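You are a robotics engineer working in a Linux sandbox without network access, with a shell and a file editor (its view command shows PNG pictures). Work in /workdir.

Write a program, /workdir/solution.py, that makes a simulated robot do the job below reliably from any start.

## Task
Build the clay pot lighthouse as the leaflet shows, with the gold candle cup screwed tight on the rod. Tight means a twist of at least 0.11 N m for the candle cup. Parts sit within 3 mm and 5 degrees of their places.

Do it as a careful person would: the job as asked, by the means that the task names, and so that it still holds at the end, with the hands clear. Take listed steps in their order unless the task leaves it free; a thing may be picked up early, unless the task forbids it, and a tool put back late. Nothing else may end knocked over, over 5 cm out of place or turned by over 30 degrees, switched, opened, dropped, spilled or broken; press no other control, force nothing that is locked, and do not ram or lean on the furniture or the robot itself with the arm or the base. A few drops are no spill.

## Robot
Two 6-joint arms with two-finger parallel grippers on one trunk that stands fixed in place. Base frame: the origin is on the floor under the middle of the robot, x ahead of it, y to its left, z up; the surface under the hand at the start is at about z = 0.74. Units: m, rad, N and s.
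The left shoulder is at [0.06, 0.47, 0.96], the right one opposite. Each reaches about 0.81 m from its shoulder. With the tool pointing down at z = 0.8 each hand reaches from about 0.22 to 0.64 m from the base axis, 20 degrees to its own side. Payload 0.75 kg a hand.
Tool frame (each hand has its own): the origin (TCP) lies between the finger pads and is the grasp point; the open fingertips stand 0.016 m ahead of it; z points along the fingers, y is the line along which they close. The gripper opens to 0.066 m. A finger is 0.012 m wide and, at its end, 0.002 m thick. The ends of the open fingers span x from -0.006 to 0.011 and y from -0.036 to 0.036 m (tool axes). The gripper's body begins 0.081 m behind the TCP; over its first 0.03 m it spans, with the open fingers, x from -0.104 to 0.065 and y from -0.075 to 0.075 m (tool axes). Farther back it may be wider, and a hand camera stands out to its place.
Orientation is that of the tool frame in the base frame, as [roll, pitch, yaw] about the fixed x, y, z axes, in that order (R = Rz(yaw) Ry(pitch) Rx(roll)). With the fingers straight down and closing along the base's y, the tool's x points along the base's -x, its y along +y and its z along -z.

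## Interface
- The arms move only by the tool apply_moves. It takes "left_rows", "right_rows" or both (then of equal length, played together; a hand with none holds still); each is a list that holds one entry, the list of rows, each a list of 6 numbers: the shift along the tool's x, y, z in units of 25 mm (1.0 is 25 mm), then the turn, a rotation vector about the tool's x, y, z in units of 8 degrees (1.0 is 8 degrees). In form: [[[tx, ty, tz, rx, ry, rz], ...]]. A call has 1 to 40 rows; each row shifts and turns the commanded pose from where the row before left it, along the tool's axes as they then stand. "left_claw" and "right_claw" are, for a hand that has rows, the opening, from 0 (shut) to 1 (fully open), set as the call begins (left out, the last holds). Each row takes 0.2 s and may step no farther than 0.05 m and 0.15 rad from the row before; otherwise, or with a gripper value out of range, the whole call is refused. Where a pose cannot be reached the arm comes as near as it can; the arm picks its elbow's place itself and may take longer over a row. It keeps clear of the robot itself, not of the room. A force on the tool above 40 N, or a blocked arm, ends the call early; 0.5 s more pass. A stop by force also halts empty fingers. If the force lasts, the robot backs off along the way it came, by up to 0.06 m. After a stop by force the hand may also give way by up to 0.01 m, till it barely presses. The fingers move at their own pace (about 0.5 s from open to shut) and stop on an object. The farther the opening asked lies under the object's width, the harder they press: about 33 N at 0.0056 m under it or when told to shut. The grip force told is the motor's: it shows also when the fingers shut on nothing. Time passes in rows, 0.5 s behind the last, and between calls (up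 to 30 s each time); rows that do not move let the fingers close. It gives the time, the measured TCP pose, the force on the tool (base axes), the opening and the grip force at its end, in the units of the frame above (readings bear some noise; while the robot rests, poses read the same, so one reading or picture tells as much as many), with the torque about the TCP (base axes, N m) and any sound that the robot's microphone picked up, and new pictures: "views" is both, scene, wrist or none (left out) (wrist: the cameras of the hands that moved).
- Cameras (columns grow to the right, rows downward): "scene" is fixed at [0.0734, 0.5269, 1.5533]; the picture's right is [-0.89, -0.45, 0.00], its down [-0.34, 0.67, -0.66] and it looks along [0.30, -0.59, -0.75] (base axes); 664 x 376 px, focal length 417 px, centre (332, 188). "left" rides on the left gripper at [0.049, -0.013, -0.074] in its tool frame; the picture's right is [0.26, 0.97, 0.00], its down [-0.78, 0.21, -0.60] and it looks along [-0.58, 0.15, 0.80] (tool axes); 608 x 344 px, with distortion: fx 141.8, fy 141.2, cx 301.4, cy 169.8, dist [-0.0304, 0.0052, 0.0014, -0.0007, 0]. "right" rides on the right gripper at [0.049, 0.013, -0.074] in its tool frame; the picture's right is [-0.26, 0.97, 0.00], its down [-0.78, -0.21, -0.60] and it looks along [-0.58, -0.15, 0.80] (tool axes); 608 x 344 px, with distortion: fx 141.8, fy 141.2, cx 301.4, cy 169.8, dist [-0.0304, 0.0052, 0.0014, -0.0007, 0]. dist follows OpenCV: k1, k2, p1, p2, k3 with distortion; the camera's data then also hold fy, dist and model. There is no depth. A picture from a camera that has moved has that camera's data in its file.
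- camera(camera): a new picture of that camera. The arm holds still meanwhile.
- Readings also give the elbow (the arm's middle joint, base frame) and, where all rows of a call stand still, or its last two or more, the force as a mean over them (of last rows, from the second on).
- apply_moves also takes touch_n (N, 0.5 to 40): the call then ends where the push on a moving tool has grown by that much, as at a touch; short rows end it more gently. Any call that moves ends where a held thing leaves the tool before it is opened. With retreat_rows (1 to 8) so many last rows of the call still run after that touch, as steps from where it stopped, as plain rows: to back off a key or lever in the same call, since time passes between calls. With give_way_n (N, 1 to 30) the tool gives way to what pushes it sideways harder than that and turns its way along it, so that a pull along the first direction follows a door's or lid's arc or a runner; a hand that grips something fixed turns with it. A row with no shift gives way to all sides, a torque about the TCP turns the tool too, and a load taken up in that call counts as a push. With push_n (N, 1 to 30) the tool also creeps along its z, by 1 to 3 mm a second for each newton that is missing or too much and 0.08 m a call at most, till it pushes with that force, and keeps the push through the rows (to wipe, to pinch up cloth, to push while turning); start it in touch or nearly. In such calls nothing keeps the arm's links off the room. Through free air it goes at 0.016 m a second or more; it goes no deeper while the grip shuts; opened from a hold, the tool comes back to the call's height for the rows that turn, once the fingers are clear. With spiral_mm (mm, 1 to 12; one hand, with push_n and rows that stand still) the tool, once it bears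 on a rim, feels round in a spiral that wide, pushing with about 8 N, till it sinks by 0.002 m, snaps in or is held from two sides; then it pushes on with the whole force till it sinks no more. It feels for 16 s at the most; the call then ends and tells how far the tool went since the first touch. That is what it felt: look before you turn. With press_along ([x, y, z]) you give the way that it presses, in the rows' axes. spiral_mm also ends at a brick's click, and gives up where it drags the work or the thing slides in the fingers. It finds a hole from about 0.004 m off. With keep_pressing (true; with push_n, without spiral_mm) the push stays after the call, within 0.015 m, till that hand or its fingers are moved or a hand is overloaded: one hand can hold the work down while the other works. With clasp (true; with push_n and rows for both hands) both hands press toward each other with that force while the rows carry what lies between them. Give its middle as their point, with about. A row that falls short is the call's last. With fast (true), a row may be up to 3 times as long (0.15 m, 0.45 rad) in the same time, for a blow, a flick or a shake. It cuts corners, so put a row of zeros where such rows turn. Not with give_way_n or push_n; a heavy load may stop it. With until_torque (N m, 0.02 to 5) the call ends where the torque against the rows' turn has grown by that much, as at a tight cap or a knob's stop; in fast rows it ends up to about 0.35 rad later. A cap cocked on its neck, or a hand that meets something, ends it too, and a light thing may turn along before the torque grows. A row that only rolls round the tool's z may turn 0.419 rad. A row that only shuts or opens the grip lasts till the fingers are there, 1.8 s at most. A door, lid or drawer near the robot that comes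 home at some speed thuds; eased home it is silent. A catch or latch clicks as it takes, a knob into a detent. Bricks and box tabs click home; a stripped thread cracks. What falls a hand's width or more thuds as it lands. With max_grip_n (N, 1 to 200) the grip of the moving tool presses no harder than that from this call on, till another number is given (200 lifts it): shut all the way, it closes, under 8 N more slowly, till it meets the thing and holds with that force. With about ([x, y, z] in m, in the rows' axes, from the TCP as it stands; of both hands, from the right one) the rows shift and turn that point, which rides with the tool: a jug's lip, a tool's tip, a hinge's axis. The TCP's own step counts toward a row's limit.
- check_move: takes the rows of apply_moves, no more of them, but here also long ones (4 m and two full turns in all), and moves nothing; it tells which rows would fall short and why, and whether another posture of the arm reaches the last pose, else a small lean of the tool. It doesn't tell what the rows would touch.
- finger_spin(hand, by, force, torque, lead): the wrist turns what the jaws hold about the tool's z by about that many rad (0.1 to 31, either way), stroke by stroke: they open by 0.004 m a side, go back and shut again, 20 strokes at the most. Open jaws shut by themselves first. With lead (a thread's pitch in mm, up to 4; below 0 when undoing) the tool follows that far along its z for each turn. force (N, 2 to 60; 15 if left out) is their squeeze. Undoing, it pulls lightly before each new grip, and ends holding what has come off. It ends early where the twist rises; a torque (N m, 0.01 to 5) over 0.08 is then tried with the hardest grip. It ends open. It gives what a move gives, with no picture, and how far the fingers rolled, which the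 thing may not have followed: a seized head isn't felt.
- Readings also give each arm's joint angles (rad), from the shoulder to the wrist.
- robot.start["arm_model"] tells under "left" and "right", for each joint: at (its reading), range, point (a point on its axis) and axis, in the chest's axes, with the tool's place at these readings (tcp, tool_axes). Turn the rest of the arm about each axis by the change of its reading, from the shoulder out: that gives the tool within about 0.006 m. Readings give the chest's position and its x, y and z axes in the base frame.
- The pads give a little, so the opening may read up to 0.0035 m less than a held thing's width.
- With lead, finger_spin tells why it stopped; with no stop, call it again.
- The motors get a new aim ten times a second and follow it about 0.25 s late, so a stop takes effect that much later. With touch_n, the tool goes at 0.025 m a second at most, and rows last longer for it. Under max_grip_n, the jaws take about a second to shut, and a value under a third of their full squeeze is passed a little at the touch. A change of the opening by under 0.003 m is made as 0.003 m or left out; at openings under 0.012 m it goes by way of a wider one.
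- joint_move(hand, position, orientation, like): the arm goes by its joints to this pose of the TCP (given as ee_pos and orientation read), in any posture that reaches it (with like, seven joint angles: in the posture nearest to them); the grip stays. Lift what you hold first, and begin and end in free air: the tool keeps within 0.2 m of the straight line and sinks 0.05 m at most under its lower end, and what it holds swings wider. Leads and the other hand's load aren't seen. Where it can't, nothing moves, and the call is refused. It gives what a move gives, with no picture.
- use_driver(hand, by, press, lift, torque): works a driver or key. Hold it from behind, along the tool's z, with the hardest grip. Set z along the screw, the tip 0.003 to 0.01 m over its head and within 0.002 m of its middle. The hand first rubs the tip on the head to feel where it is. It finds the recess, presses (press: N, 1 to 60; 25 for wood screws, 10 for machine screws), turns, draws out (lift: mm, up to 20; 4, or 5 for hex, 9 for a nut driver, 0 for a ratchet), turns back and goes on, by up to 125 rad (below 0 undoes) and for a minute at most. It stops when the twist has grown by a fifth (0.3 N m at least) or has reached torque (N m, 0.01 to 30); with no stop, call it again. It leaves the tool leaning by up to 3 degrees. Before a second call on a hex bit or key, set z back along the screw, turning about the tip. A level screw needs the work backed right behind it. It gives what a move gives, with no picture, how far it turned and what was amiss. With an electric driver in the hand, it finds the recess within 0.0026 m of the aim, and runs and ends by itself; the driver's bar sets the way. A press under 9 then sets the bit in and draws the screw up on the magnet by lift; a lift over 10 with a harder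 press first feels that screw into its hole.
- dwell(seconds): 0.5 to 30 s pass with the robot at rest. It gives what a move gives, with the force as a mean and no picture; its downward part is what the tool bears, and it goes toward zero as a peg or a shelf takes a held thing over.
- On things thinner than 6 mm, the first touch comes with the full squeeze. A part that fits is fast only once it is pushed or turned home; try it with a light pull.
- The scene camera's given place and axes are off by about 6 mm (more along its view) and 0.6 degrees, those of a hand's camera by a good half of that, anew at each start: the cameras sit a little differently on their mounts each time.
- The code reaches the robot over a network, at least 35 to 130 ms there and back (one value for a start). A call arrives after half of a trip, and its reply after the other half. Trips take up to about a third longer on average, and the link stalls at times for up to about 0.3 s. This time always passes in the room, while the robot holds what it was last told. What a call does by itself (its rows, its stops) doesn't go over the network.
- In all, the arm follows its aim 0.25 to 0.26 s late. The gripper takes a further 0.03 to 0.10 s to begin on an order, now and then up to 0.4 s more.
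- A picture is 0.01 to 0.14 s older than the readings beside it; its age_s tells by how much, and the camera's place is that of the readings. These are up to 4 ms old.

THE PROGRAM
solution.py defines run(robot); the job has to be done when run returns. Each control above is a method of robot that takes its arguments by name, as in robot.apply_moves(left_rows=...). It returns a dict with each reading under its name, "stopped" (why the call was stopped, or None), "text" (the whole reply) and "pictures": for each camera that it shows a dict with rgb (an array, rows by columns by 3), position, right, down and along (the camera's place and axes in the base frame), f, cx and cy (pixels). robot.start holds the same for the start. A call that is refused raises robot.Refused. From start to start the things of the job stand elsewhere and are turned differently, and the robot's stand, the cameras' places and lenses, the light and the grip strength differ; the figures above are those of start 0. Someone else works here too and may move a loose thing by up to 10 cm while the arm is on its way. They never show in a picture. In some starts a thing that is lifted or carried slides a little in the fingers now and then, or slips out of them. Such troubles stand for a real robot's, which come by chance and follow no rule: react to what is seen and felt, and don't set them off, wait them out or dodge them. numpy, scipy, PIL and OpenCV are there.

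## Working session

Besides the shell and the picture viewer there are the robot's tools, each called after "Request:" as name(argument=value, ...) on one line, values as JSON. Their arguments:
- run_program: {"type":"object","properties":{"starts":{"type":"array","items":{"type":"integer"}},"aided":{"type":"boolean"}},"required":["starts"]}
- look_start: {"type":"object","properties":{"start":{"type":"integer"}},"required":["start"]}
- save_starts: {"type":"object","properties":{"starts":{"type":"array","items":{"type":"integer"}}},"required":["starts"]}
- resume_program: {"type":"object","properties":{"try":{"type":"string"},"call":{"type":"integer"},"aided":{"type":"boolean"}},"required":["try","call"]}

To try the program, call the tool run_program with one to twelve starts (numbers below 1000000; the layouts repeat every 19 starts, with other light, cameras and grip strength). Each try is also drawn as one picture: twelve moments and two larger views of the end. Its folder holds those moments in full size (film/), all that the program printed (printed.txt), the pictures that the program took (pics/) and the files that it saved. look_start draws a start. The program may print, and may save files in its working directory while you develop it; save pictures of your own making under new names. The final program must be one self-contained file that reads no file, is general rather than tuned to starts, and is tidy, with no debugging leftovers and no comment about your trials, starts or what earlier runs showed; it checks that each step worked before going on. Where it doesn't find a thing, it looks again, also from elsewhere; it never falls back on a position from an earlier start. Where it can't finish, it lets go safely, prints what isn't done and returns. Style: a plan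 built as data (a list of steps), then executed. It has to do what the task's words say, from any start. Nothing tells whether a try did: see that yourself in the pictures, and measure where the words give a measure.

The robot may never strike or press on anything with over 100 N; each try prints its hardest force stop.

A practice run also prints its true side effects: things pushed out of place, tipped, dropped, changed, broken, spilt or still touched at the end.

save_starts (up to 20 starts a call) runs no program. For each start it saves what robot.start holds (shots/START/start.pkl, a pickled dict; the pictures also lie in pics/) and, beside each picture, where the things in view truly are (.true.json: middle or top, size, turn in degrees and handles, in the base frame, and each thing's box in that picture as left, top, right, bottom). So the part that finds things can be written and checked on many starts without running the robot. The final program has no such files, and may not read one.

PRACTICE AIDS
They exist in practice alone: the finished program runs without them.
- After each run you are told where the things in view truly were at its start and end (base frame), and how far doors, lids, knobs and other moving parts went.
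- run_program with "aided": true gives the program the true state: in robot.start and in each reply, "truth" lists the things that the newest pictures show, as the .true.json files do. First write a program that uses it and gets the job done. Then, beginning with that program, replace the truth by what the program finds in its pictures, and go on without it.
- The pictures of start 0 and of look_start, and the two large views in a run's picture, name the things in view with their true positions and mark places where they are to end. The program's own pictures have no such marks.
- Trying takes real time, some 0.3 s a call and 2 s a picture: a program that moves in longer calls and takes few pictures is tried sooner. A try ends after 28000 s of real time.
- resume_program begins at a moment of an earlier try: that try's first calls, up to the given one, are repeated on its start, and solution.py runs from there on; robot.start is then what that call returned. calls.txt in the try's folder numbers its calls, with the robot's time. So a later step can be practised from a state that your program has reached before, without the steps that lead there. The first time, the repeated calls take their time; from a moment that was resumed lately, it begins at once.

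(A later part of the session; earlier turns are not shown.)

```bash
cd /workdir; cat src/e_search.py src/f_move.py
```

```text
# ---------------------------------------------------------------- finding things

WORK_AREA = np.array([[0.19, -0.62], [0.74, 0.62]])
KERNEL = np.ones((3, 3), np.uint8)
FAIR_MARK = 1.15


def on_level(origin, rays, height):
    return origin + rays * ((height - origin[2]) / np.minimum(rays[..., 2:], -1e-3))


def in_work_area(points):
    return np.all((points[..., :2] > WORK_AREA[0]) & (points[..., :2] < WORK_AREA[1]), -1)


def floor_votes(view):
    """Points at the board's height, each with a vote: for where it is green, against where it is light."""
    rows, cols = np.mgrid[2:view.mask.shape[0]:4, 2:view.mask.shape[1]:4].reshape(2, -1)
    green = view.painted("green")[0][rows, cols]
    rays = view.rays(np.c_[cols, rows])
    keep = (view.mask[rows, cols] == 0) & (green | (view.level[rows, cols] > 150)) & (rays[:, 2] < -0.45)
    return np.c_[on_level(view.pose.p, rays[keep], BOARD_TOP), np.where(green[keep], 1.0, -1.0)]


def fit_board(votes, cell=4 * MM):
    """Lays the stretch of board before the leaflet where it holds most green and least else."""
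    size = np.round(np.array([BOARD_HALF[0] + LEAFLET_FOOT, 2 * BOARD_HALF[1]]) / cell).astype(int)
    edges = [np.arange(0, 0.9, cell), np.arange(-0.8, 0.8, cell)]
    best, board = 0, None
    for yaw in np.arange(-15, 15.1, 1) * DEG:
        turned = votes[:, :3] @ rot_z(yaw)
        total = cv2.integral(np.histogram2d(turned[:, 0], turned[:, 1], edges, weights=votes[:, 3])[0])
        total = total[size[0]:] - total[:-size[0]]
        total = total[:, size[1]:] - total[:, :-size[1]]
        if total.max() > best:
            best, (i, j) = total.max(), np.unravel_index(total.argmax(), total.shape)
            board = Pose(rot_z(yaw) @ [edges[0][i] + BOARD_HALF[0], edges[1][j] + BOARD_HALF[1], BOARD_TOP], rot_z(yaw))
    if board is None:
        raise Halt("the green board is not in sight")
    return board


def leaflet_mask(world, view):
    ends = np.linspace([LEAFLET_FOOT + 0.005, 0, 0], LEAFLET_TOP, 8)
    face = world.board(np.vstack([ends + [0, y, 0] for y in np.linspace(-LEAFLET_HALF, LEAFLET_HALF, 9)]))
    face = face[view.depth(face) > 0.03]
    return view.silhouette(face) if len(face) > 2 else 0


def berths(world, view, thing, ray):
    """Where on a ray a thing's middle can be: over the board or the table or, if it was upset, on the tower."""
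    points, low = [], on_level(view.pose.p, ray, BOARD_TOP + 0.015)
    behind_leaflet = world.board.inverse()(low)[0] > LEAFLET_FOOT + 0.03 and world.ground(low)[1] < -0.05
    if ray[2] < -0.4 and in_work_area(low) and not behind_leaflet:
        points.append(low)
    if thing.upset and thing is not world.base and world.base.pose is not None:
        level = ray * [1, 1, 0]
        high = view.pose.p + ray * ((world.base.where().p - view.pose.p) @ level) / (level @ level)
        if distances(high, world.base.where().p) < 0.03 and BOARD_TOP + 0.035 < high[2] < world.top() + 0.04:
            points.append(high)
    return points


def patches(world, view, thing, hidden):
    """Convex masks of the patches of a thing's colour that have about its size, each with its middle."""
    found = []
    for mask in view.painted(thing.shape.paint):
        mask = cv2.morphologyEx((mask & (hidden == 0)).astype(np.uint8), cv2.MORPH_OPEN, KERNEL)
        for contour in cv2.findContours(mask, cv2.RETR_EXTERNAL, cv2.CHAIN_APPROX_SIMPLE)[0]:
            hull = cv2.convexHull(contour)
            if cv2.contourArea(hull) < 40 or cv2.contourArea(contour) < 0.3 * cv2.contourArea(hull):
                continue
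            patch = cv2.fillConvexPoly(np.zeros_like(mask), hull, 1)
            ray = view.rays(centroid(patch))[0]
            if angle(ray, view.pose.axis) > 62 * DEG or any(overlap(patch, other, hidden) > 0.9 for other, _ in found):
                continue
            for point in berths(world, view, thing, ray):
                usual = view.silhouette(upright(point - 0.015 * UP)(thing.shape.body)).sum()
                if 0.3 * usual < patch.sum() < 2.4 * usual:
                    found.append((patch, point))
    return found


def centroid(mask):
    moments = cv2.moments(mask, True)
    return np.array([moments["m10"], moments["m01"]]) / max(moments["m00"], 1)


def overlap(a, b, hidden):
    """Intersection over union of two masks, where the view is free."""
    free = hidden == 0
    return np.count_nonzero(a & b & free) / max(np.count_nonzero((a | b) & free), 1)


def resting_axes(world, thing, p):
    """The axes with which a thing can rest at a place, each with a mark for how unusual it is."""
    def tilted(tilts, ways, odd):
        return [(np.cos(tilt) * UP + np.sin(tilt) * way, odd) for tilt in tilts for way in ways]

    axes, ways = [(UP, 0)], [heading(a) for a in np.arange(12) * np.pi / 6]
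    if world.on_edge(thing.shape, p):
        axes += tilted(np.array([13, 24, 38, 52]) * DEG, [world.ground(p)[2]], 0.02)
    if thing.upset:
        axes += [(-UP, 0.1)] * (thing.name not in ("tube", "base"))
        axes += tilted(thing.shape.side_tilts, ways, 0.06) + tilted([17 * DEG, 36 * DEG], ways[::2], 0.08)
    return axes


def guess_pose(view, shape, axis, point, floor, patch, hidden):
    """The pose with that axis whose silhouette is centred on a patch: on the floor, or else as far off as the point."""
    pose, middle = upright([0, 0, 0], axis), centroid(patch)
    body = pose(shape.body)

    def behind(pixel):
        ray = view.rays(pixel)[0]
        if floor is None:
            return view.pose.p + ray * length(point - view.pose.p)
        return on_level(view.pose.p, ray, floor - body[:, 2].min() + body[:, 2].mean())

    pose = pose.shifted(behind(middle) - body.mean(0))
    shown = view.silhouette(pose(shape.body)) & (hidden == 0)
    return pose.shifted(behind(middle) - behind(centroid(shown))) if shown.any() else pose


def search(world, view, thing):
    """Looks for a loose thing anywhere in a view. Gives the poses found, each behind its mark, the best first."""
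    shape = thing.shape
    own = world.tower() if thing is world.base else [thing]
    others = [other for other in world.known() if other not in own and not other.missed]
    hidden = view.mask | leaflet_mask(world, view)
    for other in others:
        if other.shape.paint == shape.paint:
            hidden = hidden | cv2.dilate(view.silhouette(world.seen_pose(view, other)(other.shape.body)), KERNEL)
    guesses = []
    for patch, point in patches(world, view, thing, hidden):
        floor = world.ground(point)[0] if point[2] < BOARD_TOP + 0.02 else None
        doubt = 0
        if shape.paint == "dark":
            knob = np.count_nonzero(view.painted("yellow")[1] & patch) > 0.015 * patch.sum()
            doubt = 0.25 * (knob != (thing.name == "roof"))
        poses = [(guess_pose(view, shape, axis, point, floor, patch, hidden), odd)
                 for axis, odd in resting_axes(world, thing, point)]
        if thing.pose is not None and not thing.missed:
            poses.append((thing.pose, 0))
        for pose, odd in poses:
            fit = overlap(view.silhouette(pose(shape.body)), patch, hidden)
            guesses.append((fit - odd / 2 - doubt, odd, doubt, pose, patch))
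    found = []
    for _, odd, doubt, pose, patch in sorted(guesses, key=lambda guess: -guess[0])[:10]:
        blockers = [(other.shape, world.seen_pose(view, other)) for other in others
                    if length(other.middle() - pose.p) < 0.25]
        cov = spread([8 * MM, 8 * MM, 4 * MM], (9 if thing.upset else 6 if odd else 2) * DEG)
        start = best_shift(view, shape, pose, spread(3 * MM, 1 * DEG), blockers)
        sighting = fit_outline(view, shape, start, pose, cov, blockers)
        if sighting and sighting.support > 0.6 and not any(clash(thing, sighting.pose, other) for other in others):
            outline = view.silhouette(sighting.pose(shape.body))
            shown = np.count_nonzero(outline & (hidden == 0)) / max(outline.sum(), 1)
            mark = overlap(outline, patch, hidden) + sighting.detail - odd - doubt - 2 * max(0, 0.8 - shown)
            found.append((mark, sighting.pose))
    return sorted((entry for entry in found if entry[0] > FAIR_MARK), key=lambda entry: -entry[0])


def clash(thing, pose, other):
    """Whether a thing at that pose would take the place of another."""
    body = pose(thing.shape.body)
    if other.holder or other.built or other.name == "base" and thing.upset and body[:, 2].min() > BOARD_TOP + 0.011:
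        return False
    apart = body.mean(0) - other.where()(other.shape.body).mean(0)
    return length(apart[:2]) < 0.6 * (thing.shape.radius + other.shape.radius)


def follow(world, view, things):
    """Follows things in a view and gives those that were seen. What is partly hidden comes last,
    when little doubt is left, as its edges are easily mistaken."""
    shares = {thing: world.in_view(view, thing) for thing in things}
    order = sorted(things, key=lambda thing: (thing.holder is not view.arm, -min(shares[thing], 0.7),
                                              angle(thing.middle() - view.pose.p, view.pose.axis)))
    return {thing for thing in order if shares[thing] > 0.15 and track(world, view, thing, shares[thing])}


def track(world, view, thing, share):
    """Follows a thing of which that share shows, also where it has shifted or was moved. Tells whether it was seen."""
    if world.accept(view, thing, world.sight(view, thing)):
        return True
    if share < (0.3 if thing.holder else 0.6):
        return False
    shift, turn = (4 * MM, 6 * DEG) if thing.holder else (np.array([6, 6, 0.5]) * MM, 0.2 * DEG)
    sighting = world.sight(view, thing, spread(shift, turn))
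    if sighting and sighting.support > 0.75:
        world.loosen(world.tower() if thing in world.tower() and not thing.holder else [thing], shift, turn)
        if world.accept(view, thing, sighting):
            return True
    thing.missed += 1
    if thing.holder or thing.built or thing is world.base and len(world.tower()) > 1:
        return False
    return refind(world, view, thing, FAIR_MARK + 0.2)


def refind(world, view, thing, least=FAIR_MARK):
    """Enters a loose thing anew where a view shows it best. Tells whether it does."""
    found = search(world, view, thing)
    if not found or found[0][0] < least:
        return False
    world.lay(thing, found[0][1], 0.01)
    return world.accept(view, thing, world.sight(view, thing))


def map_out(world, shots):
    """Enters the board and the missing things from shots, each an arm, its picture and the readings of both arms."""
    now = [(arm.q, arm.width) for arm in world.arms]

    def views():
        for eye, picture, readings in shots:
            for arm, reading in zip(world.arms, readings):
                arm.q, arm.width = reading
            yield world.open_view(picture, eye)
        for arm, reading in zip(world.arms, now):
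            arm.q, arm.width = reading

    if world.board is None:
        world.board = fit_board(np.vstack([floor_votes(view) for view in views()]))
    wanted = [thing for thing in world.things.values() if thing.pose is None and not thing.built]
    found = [(mark, thing, pose) for view in views() for thing in wanted for mark, pose in search(world, view, thing)]
    backed = [(mark + 0.1 * sum(min(m - FAIR_MARK, 0.4) for m, t, p in found if t is thing and length(p.p - pose.p) < 0.035),
               thing, pose) for mark, thing, pose in found]
    for _, thing, pose in sorted(backed, key=lambda entry: -entry[0]):
        if thing.pose is None and not any(clash(thing, pose, other) for other in world.known()):
            world.lay(thing, pose, 0.015)
    for view in views():
        for thing in sorted(world.known(), key=lambda thing: angle(thing.middle() - view.pose.p, view.pose.axis)):
            if world.in_view(view, thing) > 0.4:
                world.accept(view, thing, world.sight(view, thing))
    if len(wanted) == len(world.things):
        world.board = fit_board(np.vstack([floor_votes(view) for view in views()]))


# ---------------------------------------------------------------- moving

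STILL, SHOULDER = np.zeros(6), np.eye(6)[1]


class Driver:
    """Sends the arms along paths, making up for the friction in their joints."""

    def __init__(self, robot):
        self.robot = robot
        self.arms = [Arm(name, robot.start) for name in ("left", "right")]

    def call(self, control, **arguments):
        try:
            reply = getattr(self.robot, control)(**arguments)
        except self.robot.Refused as refusal:
            raise Halt(f"the robot refuses: {refusal}") from refusal
        for arm in self.arms:
            arm.take(reply)
        return reply

    def play(self, arm, commands, claw=None, **options):
        """Plays joint commands as rows. Halts if they don't run to their end."""
        if claw is not None:
            options[arm.name + "_claw"] = float(np.clip(claw / FULL_OPENING, 0, 1))
        rows, at = [], arm.aim
        for pose in map(arm.forward, commands):
            step = at.inverse() @ pose
            n = int(max(length(step.p) / 0.048, length(rotvec(step.R)) / 0.145)) + 1
            for k in range(n):
                step = at.inverse() @ at.nudged(at.to(pose) / (n - k))
                shift, turn = np.round(step.p, 4), np.round(rotvec(step.R), 4)
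                at = at @ Pose(shift, rot(turn))
                rows.append(([float(v) for v in (*(shift / 0.025), *(turn / (8 * DEG)))], at))
        for first in range(0, len(rows), 40):
            part = rows[first:first + 40]
            reply = self.call("apply_moves", **{arm.name + "_rows": [[row for row, _ in part]]}, **options)
            trouble = reply["stopped"] or next((key for key in reply if "out of reach" in key), None)
            if trouble:
                arm.aim, arm.adrift = arm.forward(arm.q), True
                raise Halt(trouble)
            arm.aim = part[-1][1]

    def anchor(self, arm, command=None):
        """Sets an arm's command outright, as rows only shift it; by default to one that leaves it relaxed."""
        aim = arm.forward(arm.q + arm.lag(arm.q, STILL) if command is None else command)
        with contextlib.suppress(Halt):
            self.call("joint_move", hand=arm.name, position=aim.p.tolist(), like=arm.joints,
                      orientation=Rotation.from_matrix(aim.R).as_euler("xyz").tolist())
            arm.aim, arm.adrift = aim, False

    def follow(self, arm, path, **options):
        """Leads the joints through a list of readings, each command ahead by the joint's lag."""
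        commands, before = [], arm.q
        lead = arm.command() - arm.q
        for q in path:
            going = abs(q - before) > 0.4e-3
            lead = np.where(going, arm.lag(q, np.sign(q - before)), lead)
            if not commands:
                commands.append(before + lead)
            before = np.where(going, q, before)
            commands.append(q + lead)
        self.play(arm, commands, **options)

    def glide(self, arm, goal, step=0.01, **options):
        """Takes the tool to a pose on the straight way."""
        path = arm.line(goal, step)
        if path is None:
            raise Halt("a pose is out of reach")
        self.follow(arm, path, **options)

    def sweep(self, arm, corners, speed, **options):
        """Goes through a list of readings on straight ways in joint space, easing to a stop."""
        path = [corners[0]] + [q for a, b in zip(corners, corners[1:]) for q in joint_line(a, b, speed)]
        ease = [path[-2] + share * (path[-1] - path[-2]) for share in (0.6, 0.88, 1)]
        self.follow(arm, path[1:-1] + ease, **options)
        self.anchor(arm, arm.command())
        way = corners[-1] - corners[-2]
        if abs(way[1]) > 0.03 and not arm.burden:
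            arm.slack += 0.3 * np.clip((arm.command() - arm.q - arm.lag(arm.q, np.sign(way)))[1], -0.01, 0.01)

    def trim(self, arm, point, goal, sideways, upways):
        """Brings a point that rides with the hand to a goal: its height by the shoulder, the rest by
        the wrist. As the joints stick and slip, each try is content with a little less."""
        local, start = arm.true_pose().inverse()(point), arm.q
        for tries in range(8):
            point = arm.true_pose()(local)
            error = goal - point
            joints = [3, 4, 1] if abs(error[2]) > upways else [3, 4]
            if len(joints) == 2 and length(error[:2]) < sideways + tries * 0.06 * MM:
                return
            step = np.zeros(6)
            step[joints] = np.linalg.solve(arm.point_jacobian(point)[:len(joints), joints], error[:len(joints)])
            command = arm.q + step + arm.lag(arm.q, np.sign(step) * [0, 0.8, 0, 1, 1, 0])
            command[[0, 2, 5]] = start[[0, 2, 5]]
            if step[1] * (arm.command() + step - command)[1] > 0:
                command[1] = arm.command()[1] + step[1]
            self.play(arm, [command])

    def dip(self, arm, point, height, free):
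        """Lowers the hand by its shoulder alone till a point is under a height. Tells whether it got there.
        While the point is above the free height it can meet nothing, so what holds it back there is friction."""
        rate = -arm.point_jacobian(point())[2, 1]
        usual = lag = arm.lag(arm.q, np.ones(6))[1]
        command = arm.command()
        command[1] = max(command[1], arm.q[1] + lag)
        while point()[2] > height:
            lead = command[1] - arm.q[1]
            if point()[2] > free:
                lag = np.clip(lead, lag, usual + 0.025)
            if (lead - lag) * rate > 7 * MM:
                return False
            step = np.clip(point()[2] - height + 1 * MM, 2 * MM, 4 * MM) / rate
            start, command = command, command + SHOULDER * step
            self.play(arm, np.linspace(start, command, 3))
        return True

    def relax(self, arm):
        """Sets the commands to the middle of the joints' friction, so that nothing creeps or presses."""
        self.play(arm, [arm.q + arm.lag(arm.q, STILL)])

    def roll(self, arm, to):
        """Turns the wrist alone, to an angle that grows clockwise."""
        start = arm.command()
        end = np.r_[start[:5], arm.sign * to]
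        self.play(arm, np.linspace(start, end, int(abs(end[5] - start[5]) / 0.14) + 2)[1:])

    def claw(self, arm, width, **options):
        self.play(arm, [arm.command()] * 5, claw=width, **options)

    def pictures(self, arms):
        """New pictures of these hands' cameras, taken at rest."""
        still = {arm.name + "_rows": [[[0.0] * 6]] for arm in arms}
        return self.call("apply_moves", views="wrist", **still)["pictures"]
```

```bash
cd /workdir; cat src/g_room.py src/h_plan.py
```

```text
# ---------------------------------------------------------------- keeping clear

# Balls (x, y, z, radius) that fill a finger, y counted from its pad, and the hand.
FINGER_BALLS = np.array([(-1, 1, 15, 1.5), (7.5, 1, 15, 1.5), (-4, 3, 2, 3), (8, 5, 2, 5), (-9, 6, -14, 5),
                         (10, 9, -14, 8), (-14, 11, -32, 9), (10, 14, -32, 14), (-13, 18, -56, 16),
                         (16, 18, -56, 18)]) * MM
HAND_BALLS = np.array([(x, y, -98, 19) for x in (-14, 14) for y in (-58, -29, 0, 29, 58)]
                      + [(49, 0, -76, 24), (45, 0, -104, 24), (-50, 0, -106, 26), (-80, 0, -106, 28),
                         (0, 0, -128, 38), (0, 0, -164, 36), (0, 0, -200, 42)]) * MM


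class Post:
    """An obstacle in the shape of a cylinder."""

    def __init__(self, pose, radius, height):
        self.pose, self.radius, self.height = pose, radius, height

    def distance(self, points):
        local = (points - self.pose.p) @ self.pose.R
        out = np.hypot(local[..., 0], local[..., 1]) - self.radius
        up = abs(local[..., 2] - self.height / 2) - self.height / 2
        return np.hypot(np.maximum(out, 0), np.maximum(up, 0)) + np.minimum(np.maximum(out, up), 0)


class Block:
    """An obstacle bounded by planes, each a point and an outward normal in the block's frame."""

    def __init__(self, pose, faces):
        points, normals = np.array(faces, float).transpose(1, 0, 2)
        self.normals = unit(normals) @ pose.R.T
        self.offsets = (pose(points) * self.normals).sum(1)

    def distance(self, points):
        return (points @ self.normals.T - self.offsets).max(-1)


def posts_of(thing):
    pose, shape = thing.where(), thing.shape
    return [Post(pose @ upright([0, 0, low]), radius, high - low) for radius, low, high in shape.posts]


class Room:
    """The obstacles that one arm has to keep clear of, with the other arm at the given readings."""

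    def __init__(self, world, arm, postures=None, skip=()):
        self.arm, other = arm, world.other(arm)
        board, origin = world.board or upright([0.45, 0, BOARD_TOP]), upright([0, 0, 0])
        (a, b), sides = BOARD_HALF, [((0, 0.21, 0), (0, 1, 0)), ((0, -0.21, 0), (0, -1, 0))]
        self.floor = [Block(origin, [((0, 0, TABLE_TOP), UP)]),
                      Block(board, [((0, 0, 0), UP), ((a, b, 0), (0, 1, 0)), ((-a, -b, 0), (-1, 0, 0)),
                                    ((-a, -b, 0), (0, -1, 0))])]
        self.solids = [Block(origin, [((0.2, 0, 0.835), UP), ((0.2, 0, 0.835), (1, 0, 0))]),
                       Block(board, [((0.075, 0, 0), (-0.265, 0, 0.193)), ((0, 0, 0.27), UP)] + sides)]
        for thing in world.known():
            if not thing.holder and thing not in skip:
                self.solids += posts_of(thing)
        self.load = [thing for thing in world.held(arm) if thing not in skip]
        self.rivals = [balls_of(other, q, FULL_OPENING, world.held(other))
                       for q in ([other.q] if postures is None else postures)]

    def gaps(self, q, width=FULL_OPENING):
        """The least distances of the arm, with its load, from anything that stands about and from the floor."""
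        centres, radii = balls_of(self.arm, q, width, self.load)
        about, floor = ([(solid.distance(centres) - radii).min() for solid in group] for group in (self.solids, self.floor))
        about += [(cdist(centres, others) - radii[:, None] - sizes).min() - 5 * MM for others, sizes in self.rivals]
        return min(about), min(floor)

    def gap(self, q):
        return min(self.gaps(q, self.arm.width if self.load else FULL_OPENING))

    def route(self, goal, margin=0.025):
        """Readings by which the arm gets to the goal through free air, or None."""
        arm = self.arm
        nodes = [arm.q, goal]
        for end in (arm.q, goal):
            pose = arm.true_pose(end)
            back = -heading(arm.bearing(pose.p))
            nodes += [arm.solve(pose.shifted(rise * UP + draw * back))
                      for rise, draw in ((0.04, 0), (0.09, 0.02), (0.15, 0.05), (0.02, 0.06), (0.08, 0.1))]
        for pan in np.linspace(arm.sign * arm.q[0], arm.sign * goal[0], 3):
            nodes += [arm.solve(Pose(arm.shoulder * [1, 1, 0] + far * heading(pan) + z * UP, tool_axes(pan, 15 * DEG)))
                      for far in (0.28, 0.38, 0.48) for z in (0.93, 1.02, 1.12)]
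        nodes = [q for q in nodes if q is not None]
        slack = [self.gap(q) for q in nodes[:2]]
        nodes = np.array(nodes[:2] + [q for q in nodes[2:] if self.gap(q) > min(margin, min(slack) + 5 * MM)])
        ends = [arm.true_pose(q).p for q in nodes[:2]]

        def free(a, b):
            for q in joint_line(nodes[a], nodes[b], 0.05):
                p = arm.true_pose(q).p
                if self.gap(q) < min(margin, *(g + 0.15 * length(p - e) - 2 * MM for g, e in zip(slack, ends))):
                    return False
            return True

        cost, checked = cdist(nodes * JOINT_PACE, nodes * JOINT_PACE) + 0.1, set()
        while True:
            total, before = dijkstra(cost, indices=1, return_predecessors=True)
            if not np.isfinite(total[0]):
                return None
            way = [0]
            while way[-1] != 1:
                way.append(before[way[-1]])
            for a, b in zip(way, way[1:]):
                if (a, b) not in checked and not free(a, b):
                    cost[a, b] = cost[b, a] = 0
                    break
                checked.add((a, b))
            else:
                return nodes[way]


def balls_of(arm, q, width, load):
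    """Centres and radii of balls that fill the arm and what it holds."""
    tool = arm.true_pose(q)
    elbow, wrist, _ = arm.chain(q)
    finger = FINGER_BALLS + [0, width / 2, 0, 0]
    balls = np.vstack([finger, finger * [1, -1, 1, 1], HAND_BALLS]
                      + [np.c_[thing.pose(thing.shape.hull), np.zeros(len(thing.shape.hull))] for thing in load])
    links = elbow + np.linspace(0, 0.85, 6)[:, None] * (wrist - elbow)
    return np.vstack([tool(balls[:, :3]), links]), np.r_[balls[:, 3], np.full(len(links), 0.045)]


# ---------------------------------------------------------------- choosing grasps and places

@dataclass
class Grip:
    """How a part is held: the fingertips' height over its foot and its width there, in mm, and the squeeze."""
    tip: float
    width: float
    force: float


GRIPS = {"base": Grip(110, 5.5, 30), "red": Grip(46, 49, 12), "white": Grip(34, 43, 12), "blue": Grip(27, 38.4, 12),
         "saucer": Grip(4.8, 58.6, 12), "cup": Grip(15, 42.3, 12), "candle": Grip(11.5, 37.2, 18),
         "tube": Grip(45, 50.3, 8), "roof": Grip(30, 16.4, 12)}
LEANS = np.array([0, 5, 10, 15, 20, 25, 30, 36]) * DEG
STEEP_LEANS = np.array([-10, 43, 50, 58, 66]) * DEG
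PICK_TURNS = np.array([0, 15, -15, 30, -30, 50, -50, 70, -70, 90, -90, 115, -115]) * DEG
ALL_TURNS = np.arange(-180, 180, 12) * DEG
PLACE_TURNS = PICK_TURNS[:7]
RELEASE = 0.016
UPRIGHT_REACH = 0.55


@dataclass
class Way:
    """An arm, its tool's pose in a part's frame, and the azimuth from which it comes."""
    score: float = -np.inf
    arm: Arm = None
    grasp: Pose = None
    azimuth: float = 0.0

    def tool(self, stand):
        return upright(stand.p, stand.axis) @ Pose(np.zeros(3), rot_z(self.azimuth)) @ self.grasp


def grasp_of(thing, lean):
    """The planned grasp, by the middle of the fingertips."""
    R = tool_axes(0, lean)
    return Pose(GRIPS[thing.name].tip * MM * UP - R @ FINGERTIPS, R)


def grasp_in_hand(thing):
    grasp = thing.pose.inverse()
    return Pose(np.zeros(3), rot_z(np.arctan2(grasp.R[0, 1], grasp.R[1, 1]))) @ grasp


def comfort(room, poses, width):
    """How well an arm does at the worst of these poses, by its room to spare and its joints' range."""
    worst = np.inf
    for pose in poses:
        q = room.arm.solve(pose)
        if q is None:
            return -np.inf
        about, floor = room.gaps(q, width)
        if about < 2.5 * MM or floor < 0.8 * MM:
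            return -np.inf
        slack = np.minimum(q - JOINT_LOW, JOINT_HIGH - q).min()
        worst = min(worst, min(about / 0.012, 1) + np.sqrt(min(slack / 0.4, 1)) - 0.25 * abs(q[3]))
    return worst


def best_way(room, grasp, stands, turns, width):
    ways = [Way(0, room.arm, grasp, room.arm.bearing(stands[0].p) + turn) for turn in turns]
    for way, turn in zip(ways, turns):
        way.score = comfort(room, map(way.tool, stands), width) - 0.1 * abs(turn)
    return max(ways, key=lambda way: way.score)


def headroom(thing, pose):
    """How far the hand has to rise from its grasp to be over a thing."""
    return pose(thing.shape.hull)[:, 2].max() - pose([0, 0, GRIPS[thing.name].tip * MM])[2]


def pick_stands(thing, pose):
    """A thing where it lies and where it is once lifted."""
    return [pose, pose.shifted(max(headroom(thing, pose) + 0.045, 0.07) * UP)]


class Planner:
    """Finds ways to take one thing up and to set it down."""

    def __init__(self, world, thing):
        self.world, self.thing = world, thing
        self.rooms = {arm.name: Room(world, arm, postures=[], skip=[thing]) for arm in world.arms}

    def picks(self, pose):
        tilted = angle(pose.axis, UP) > 25 * DEG
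        leans = np.r_[LEANS, STEEP_LEANS] if tilted else LEANS
        ways, stands = [], pick_stands(self.thing, pose)
        for room, lean in itertools.product(self.rooms.values(), leans):
            way = best_way(room, grasp_of(self.thing, lean), stands, ALL_TURNS if tilted else PICK_TURNS, FULL_OPENING)
            way.score -= 0.5 * abs(lean - 15 * DEG)
            ways += [way] * bool(np.isfinite(way.score))
        return ways

    def place(self, arm, grasp, stands):
        width = min(GRIPS[self.thing.name].width * MM + RELEASE, FULL_OPENING)
        return best_way(self.rooms[arm.name], grasp, stands, PLACE_TURNS, width)

    def transfer(self, picks, stands):
        """The best of the picks after which the thing can be taken through these stands, and its score."""
        best = (-np.inf, None)
        for pick in picks:
            scores = pick.score, self.place(pick.arm, pick.grasp, stands).score
            best = max(best, (0.6 * min(scores) + 0.2 * sum(scores), pick), key=lambda entry: entry[0])
        return best

    def free_spots(self, shunned=()):
        """Spots on the board with room for the thing and a hand, those that both arms reach best first."""
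        world, radius = self.world, self.thing.shape.radius
        spots = board_grid(world, radius + 0.02, 0.02)
        room = np.full(len(spots), 0.06)
        for other in world.known():
            if other is not self.thing and not other.holder:
                need = 0.09 if other is world.base else other.shape.radius + 0.02
                room = np.minimum(room, distances(spots, other.middle()) - radius - need)
        for p in shunned:
            room = np.minimum(room, distances(spots, p) - radius - 0.1)
        reach = np.max([distances(spots, arm.shoulder) for arm in world.arms], 0)
        order = [i for i in np.argsort(reach - 2 * room) if room[i] > 0]
        kept = []
        for i in order:
            if all(length(spots[i] - spot) > 0.035 for spot in kept):
                kept.append(spots[i])
        return kept

    def relay(self, picks, stands=None, shunned=()):
        """A pick and a spot to set the thing down on, from which it can be taken on through the stands."""
        best = (-np.inf, None, None)
        for spot in self.free_spots(shunned):
            onward = self.transfer(self.picks(upright(spot)), stands)[0] if stands else np.inf
            if onward > best[0]:
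                score, pick = self.transfer(picks, pick_stands(self.thing, upright(spot)))
                best = max(best, (min(score, onward), pick, spot), key=lambda entry: entry[0])
            if best[0] > 1.5:
                break
        return best


def board_grid(world, margin, step):
    """Points on the free stretch of the board, that far from its edges, the leaflet and the robot's stand."""
    xs = np.arange(margin - BOARD_HALF[0], LEAFLET_FOOT - margin, step)
    ys = np.arange(margin - BOARD_HALF[1], BOARD_HALF[1] - margin, step)
    points = world.board(np.array([(x, y, 0) for x in xs for y in ys]))
    return points[points[:, 0] > 0.225 + margin]


def crowding(world, sites):
    """For each loose part, by how much it lies too near these sites of the base or the straight way there."""
    start, lacks = world.base.where().p, {}
    ways = (sites - start) * [1, 1, 0]
    for thing in world.known():
        if thing not in world.tower() and not thing.holder:
            p, need = thing.middle(), thing.shape.radius + 0.078
            share = np.clip(ways @ (p - start) / (distances(sites, start) ** 2 + 1e-9), 0, 1)
            passing = distances(start + share[..., None] * ways, p)
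            blocks = passing < min(need - 0.008, distances(start, p) - 2 * MM)
            lacks[thing] = need - np.where(blocks, passing, distances(sites, p))
    return lacks


def choose_site(world):
    """A place near the base's own at which a hand reaches the rod's top from straight above."""
    sites = board_grid(world, 0.072, 0.008)
    reach = np.array([distances(sites, arm.shoulder) for arm in world.arms])
    cost = (14 * distances(sites, world.base.where().p) + 30 * np.maximum(reach.min(0) - 0.515, 0)
            + 15 * np.maximum(reach.max(0) - 0.61, 0))
    for lack in crowding(world, sites).values():
        cost += 1.0 * (lack > -3 * MM) + 15 * np.clip(lack + 0.03, 0, 0.03)
    return sites[np.argmin(cost + 100 * (reach.min(0) > UPRIGHT_REACH - 0.012))]


def lookout(world, arm, target, postures, overlook):
    """Readings at which a hand's camera sees a point from the side, clear of the other arm's postures."""
    room, ahead = Room(world, arm, postures), np.array([-np.sin(44 * DEG), 0, np.cos(44 * DEG)])
    choices = itertools.product((0.19, 0.21, 0.235, 0.26, 0.3), (42, 35, 28, 20, 12), PLACE_TURNS[:5])
    for far, lean, turn in sorted(choices, key=lambda c: c[0] + 0.0015 * abs(46 - overlook - c[1]) + 0.04 * abs(c[2])):
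        R = tool_axes(arm.bearing(target) + turn, lean * DEG)
        q = arm.solve(Pose(target - R @ (arm.mount.p * [1, 0, 1] + far * ahead), R))
        if q is not None and room.gap(q) > 0.025:
            return q
    raise Halt("there is no place to watch from")
```

```bash
cd /workdir; sed -n 1,300p src/i_build.py
```

```text
# ---------------------------------------------------------------- doing the steps

@dataclass
class Fit:
    """Where a part goes, in mm: its mouth has to pass the gate on the part that guides it, and its foot
    comes to rest at the seat over the base's foot. Play is how far it usually is off the axis then.
    A loose part has so much room there that the hand has to centre it. Overlook is by how many
    degrees the other hand watches from above."""
    part: str
    guide: str
    gate: float
    mouth: float
    seat: float
    play: float
    loose: bool = False
    overlook: float = 0


# For each round of looking about: how far ahead and how far to their own sides the left and right hands go.
STATIONS = [((0.31, 0.28), (0.31, 0.10)), ((0.42, 0.30), (0.42, 0.10)),
            ((0.42, 0.10), (0.42, 0.36)), ((0.31, 0.10), (0.31, 0.36))]
PECKS = [np.zeros(3)] * 2 + [r * MM * heading(a + r) for r in (0.9, 1.7) for a in np.array([0, 2, 4, 1, 3, 5]) * np.pi / 3]
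HOVER = 6 * MM
# How far a held part may swing in the fingers between two looks, and when it has met something.
SWAY, KNOCK = 1.2 * DEG, 4 * DEG
ROLL_RANGE = 2.66
# Twists as the wrist reads them, its own friction included: the cup bears on its seat, is tight, needs no more.
BITE_TWIST, TIGHT_TWIST, FULL_TWIST = 0.11, 0.165, 0.23


def has_slipped(thing):
    return thing.holder.width < (GRIPS[thing.name].width - 3) * MM * 0.7


class Builder:
    def __init__(self, robot):
        self.driver = Driver(robot)
        self.arms = self.driver.arms
        self.world = World(self.arms)
        self.things = self.world.things
        self.first_pictures = robot.start["pictures"]
        self.views, self.turned, self.tight = {}, 0.0, False

    # Looking

    def look(self, arms, things=None):
        """Follows things in new pictures of these hands. Gives those that were seen."""
        pictures, seen = self.driver.pictures(arms), set()
        self.views = {}
        for arm in arms:
            for thing in self.world.held(arm):
                self.world.unsettle(thing, SWAY)
        for arm in arms:
            view = self.views[arm.name] = self.world.open_view(pictures[arm.name], arm)
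            seen |= follow(self.world, view, things or self.world.known())
        return seen

    def visit(self, arm, ahead, aside):
        room = Room(self.world, arm)
        for height, lean in itertools.product((0.98, 1.03, 1.08), (ahead * 70 - 14, 22)):
            q = arm.solve(Pose(np.array([ahead, -aside * arm.sign, height]), tool_axes(0, lean * DEG)))
            if q is not None and room.gap(q) > 0.03:
                return self.travel(arm, q)

    def survey(self):
        """Finds every thing whose place isn't known, looking again from elsewhere and for any posture."""
        for offset in (0, 0.05, -0.04):
            missing = [thing for thing in self.things.values() if thing.pose is None and not thing.built]
            if not missing:
                return
            shots = []
            for stations in STATIONS:
                for arm, (ahead, aside) in sorted(zip(self.arms, stations), key=lambda entry: -entry[1][1]):
                    self.visit(arm, ahead + offset / 2, aside + offset)
                pictures = self.driver.pictures(self.arms)
                shots += [(arm, pictures[arm.name], [(a.q, a.width) for a in self.arms]) for arm in self.arms]
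            if self.world.board is None:
                for arm in self.arms:
                    calibrate_mount(arm, [self.first_pictures[arm.name]] + [shot[1] for shot in shots if shot[0] is arm])
            map_out(self.world, shots)
            for thing in missing:
                thing.upset |= thing.pose is None and offset != 0
        missing = [thing.name for thing in self.things.values() if thing.pose is None]
        if missing:
            raise Halt("nowhere in sight: " + ", ".join(missing))

    def lose(self, thing, reason, upset=True):
        self.world.forget(thing)
        thing.upset |= upset
        raise Halt(f"the {thing.name} {reason}")

    # Moving

    def travel(self, arm, goal, **options):
        q = arm.solve(goal) if isinstance(goal, Pose) else goal
        route = None if q is None else Room(self.world, arm).route(q)
        if route is None:
            raise Halt(f"the {arm.name} arm finds no way")
        self.driver.sweep(arm, route, 0.07 if self.world.held(arm) else 0.11, **options)

    def park(self, arm):
        pose = Pose(np.array([0.33, -0.36 * arm.sign, 1.02]), tool_axes(0, 8 * DEG))
        if length(arm.true_pose().p - pose.p) > 0.03:
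            self.travel(arm, pose)

    def withdraw(self, arm):
        """Draws open fingers back from what stands between them."""
        pose = arm.true_pose()
        back = -pose.axis * 0.05
        for way in (back, back - 0.02 * heading(arm.bearing(pose.p)), back / 2):
            if arm.solve(pose.shifted(way)) is not None:
                return self.driver.glide(arm, pose.shifted(way), claw=FULL_OPENING)

    def close_in(self, arm, goal, sideways=1 * MM, upways=1.2 * MM):
        self.driver.glide(arm, goal, 0.006)
        self.driver.trim(arm, arm.true_pose()(FINGERTIPS), goal(FINGERTIPS), sideways, upways)

    # Taking up and setting down

    def approach(self, thing, way):
        """Brings the open hand over a thing. Tells whether it still lies as it did when the way was chosen."""
        arm, planned = way.arm, thing.pose
        self.park(self.world.other(arm))
        self.travel(arm, way.tool(pick_stands(thing, planned)[1]), claw=FULL_OPENING)
        seen = thing in self.look([arm])
        if not seen or thing.upset or self.world.on_edge(thing.shape, thing.middle()):
            seen = refind(self.world, self.views[arm.name], thing) or seen
        if not seen:
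            self.lose(thing, "is not where it was", upset=False)
        return self.still_suits(thing, way, planned)

    def still_suits(self, thing, way, planned):
        room = Room(self.world, way.arm, skip=[thing])
        return (length(thing.pose.p - planned.p) < 0.03 and angle(thing.pose.axis, planned.axis) < 12 * DEG
                and np.isfinite(comfort(room, [way.tool(thing.pose)], FULL_OPENING)))

    def pick(self, thing, way):
        """Takes a thing up. Tells whether it did; if not, the thing needs another way."""
        if not self.approach(thing, way):
            return False
        arm, grip, planned = way.arm, GRIPS[thing.name], thing.pose
        for rise in (headroom(thing, planned) + 0.012, 0):
            before = thing.pose
            self.close_in(arm, way.tool(thing.pose).shifted(rise * UP), upways=(3 if rise else 1.2) * MM)
            self.look([arm], None if rise else [thing])
            nudged = not rise and length(thing.pose.p - before.p) > 5 * MM
            if thing.missed or nudged or not self.still_suits(thing, way, planned):
                self.withdraw(arm)
                return False
        self.driver.trim(arm, arm.true_pose()(FINGERTIPS), way.tool(thing.pose)(FINGERTIPS), 1 * MM, 1.5 * MM)
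        self.driver.claw(arm, 0, max_grip_n=grip.force)
        if abs(arm.width - grip.width * MM) > 5 * MM:
            raise Halt(f"the fingers missed the {thing.name}")
        pose, aloft = thing.pose, self.world.on_tower(thing, thing.pose)
        self.world.put(thing, pose, spread(1.5 * MM, 3 * DEG), arm)
        if aloft:
            self.lift_off(thing)
        elif thing is self.world.base:
            self.lift(arm, way.tool(pose.shifted(0.02 * UP)))
        else:
            self.lift(arm, way.tool(pick_stands(thing, pose)[1]))
        self.check_hold(thing)
        return True

    def lift(self, arm, goal):
        """Raises a load, allowing for its weight where the arm falls short."""
        for _ in range(3):
            self.driver.glide(arm, goal, 0.008)
            if arm.true_pose().p[2] > goal.p[2] - 8 * MM:
                return
            arm.burden += min((arm.command() - arm.q - arm.lag(arm.q, -np.ones(6)))[1], 0)

    def lift_off(self, thing):
        """Draws a held thing up off the tower in short steps, righting it on the way.
        At the end of its reach the arm rises by its shoulder alone."""
        arm = thing.holder
        grip = arm.true_pose()(FINGERTIPS)
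        for _ in range(12):
            if thing.where()(thing.shape.hull)[:, 2].min() > self.world.top() + 0.02:
                return
            tool, turn = arm.true_pose(), rotvec(swing(thing.where().axis, UP))
            R = rot(turn * min(1, 8 * DEG / max(length(turn), 1e-6))) @ tool.R
            path = arm.line(Pose(np.r_[grip[:2], tool(FINGERTIPS)[2] + 0.02] - R @ FINGERTIPS, R), 0.004)
            self.driver.follow(arm, path or joint_line(arm.q, arm.q - 0.03 * SHOULDER, 0.01))

    def check_hold(self, thing, arms=(), things=None):
        """Looks at a held thing and halts if it has left the fingers."""
        self.look([thing.holder, *arms], things)
        if has_slipped(thing):
            raise Halt(f"the {thing.name} slipped out of the fingers")

    def carrying(self, thing, foot, azimuth):
        """The pose of the tool at which its load stands upright on that point."""
        return Way(0, thing.holder, grasp_in_hand(thing), azimuth).tool(upright(foot))

    def placing(self, thing, stands):
        way = Planner(self.world, thing).place(thing.holder, grasp_in_hand(thing), stands)
        if not np.isfinite(way.score):
            raise Halt(f"the {thing.name} cannot be set down as it is held")
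        return way.azimuth

    def lower(self, thing, foot, azimuth):
        """Lowers a held thing straight down till it stands on a point, or goes no farther."""
        arm = thing.holder
        for _ in range(8):
            height = thing.point(0)[2]
            goal = max(height - 0.03, foot[2] + 0.01) if height > foot[2] + 0.016 else foot[2]
            self.driver.glide(arm, self.carrying(thing, np.r_[foot[:2], goal], azimuth), 0.004 if goal > foot[2] else 0.002)
            if goal == foot[2] or thing.point(0)[2] > height - 1 * MM:
                break
        self.driver.dip(arm, lambda: thing.point(0), foot[2] + 0.5 * MM, foot[2] + 4 * MM)

    def release(self, thing):
        arm, pose = thing.holder, thing.where()
        arm.burden = 0.0
        self.driver.relax(arm)
        self.driver.claw(arm, arm.width + RELEASE)
        self.world.put(thing, pose, spread(2 * MM, 2 * DEG))

    def set_down(self, thing, spot):
        """Carries a thing to a spot on the board. The base is heavy for an outstretched arm, so it stays low."""
        arm = thing.holder
        stands = pick_stands(thing, upright(spot))
        azimuth = self.placing(thing, stands)
        if thing is not self.world.base or max(crowding(self.world, spot).values(), default=0) > 0.01:
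            self.travel(arm, self.carrying(thing, stands[1].p, azimuth))
            self.check_hold(thing)
        room = Room(self.world, arm)
        if room.gaps(arm.solve(self.carrying(thing, spot, azimuth)), arm.width)[0] < 3 * MM:
            raise Halt("something is in the way")
        self.driver.glide(arm, self.carrying(thing, spot + 0.014 * UP, azimuth), 0.008)
        self.check_hold(thing)
        self.lower(thing, spot - 1 * MM * UP, azimuth)
        self.release(thing)
        self.world.lay(thing, upright(spot), 2.5 * MM)
        thing.upset = False
        self.withdraw(arm)
        if thing not in self.look([arm]):
            self.lose(thing, "does not stand where it was set down")

    def put_aside(self, thing, stands=None, shunned=()):
        """Moves a thing to a free spot on the board."""
        planner = Planner(self.world, thing)
        picks = [Way(2, thing.holder, grasp_in_hand(thing))] if thing.holder else planner.picks(thing.pose)
        _, pick, spot = planner.relay(picks, stands, shunned)
        if pick is None:
            _, pick, spot = planner.relay(picks, shunned=shunned)
        if pick is None and thing.holder:
            raise Halt(f"the {thing.name} finds no place")
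        if pick is None:
            self.lose(thing, "cannot be reached", upset=False)
        if thing.holder or self.pick(thing, pick):
            self.set_down(thing, spot)

    def fetch(self, thing, stands):
        """Ends with the thing in a hand that can take it through the stands, if need be by way of a free spot."""
        for _ in range(8):
            planner = Planner(self.world, thing)
            if thing.holder:
                if np.isfinite(planner.place(thing.holder, grasp_in_hand(thing), stands()).score):
                    return
            else:
                score, pick = planner.transfer(planner.picks(thing.pose), stands())
                if score > 0.9:
                    self.pick(thing, pick)
                    continue
            self.put_aside(thing, stands())
        raise Halt(f"the {thing.name} could not be taken up")

    # The steps

    def site(self):
        """Puts the base where a hand can turn the cup from straight above."""
        world, base = self.world, self.world.base
        if len(world.tower()) > 1:
            return
        for _ in range(8):
            if not base.holder and min(distances(base.pose.p, arm.shoulder) for arm in self.arms) < UPRIGHT_REACH:
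                return
            for thing in world.known():
                if thing.holder and thing is not base:
                    self.put_aside(thing)
            site = choose_site(world)
            crowd = [thing for thing, lack in crowding(world, site).items() if lack > 0]
            if crowd and not base.holder:
                self.put_aside(crowd[0], shunned=[site, (site + base.pose.p) / 2])
            else:
                self.fetch(base, lambda: pick_stands(base, upright(site)))
                self.set_down(base, site)
        raise Halt("the base finds no place")

    def watch(self, arm, target, postures, overlook=0):
        """Brings a hand's camera beside the tower, clear of the other arm's postures."""
        before = self.world.base.pose.p
        self.travel(arm, lookout(self.world, arm, target, postures, overlook))
        if not self.look([arm]) & set(self.world.tower()):
            self.lose(self.world.base, "is not in sight", upset=False)
        if length(self.world.base.pose.p - before) > 0.015:
```

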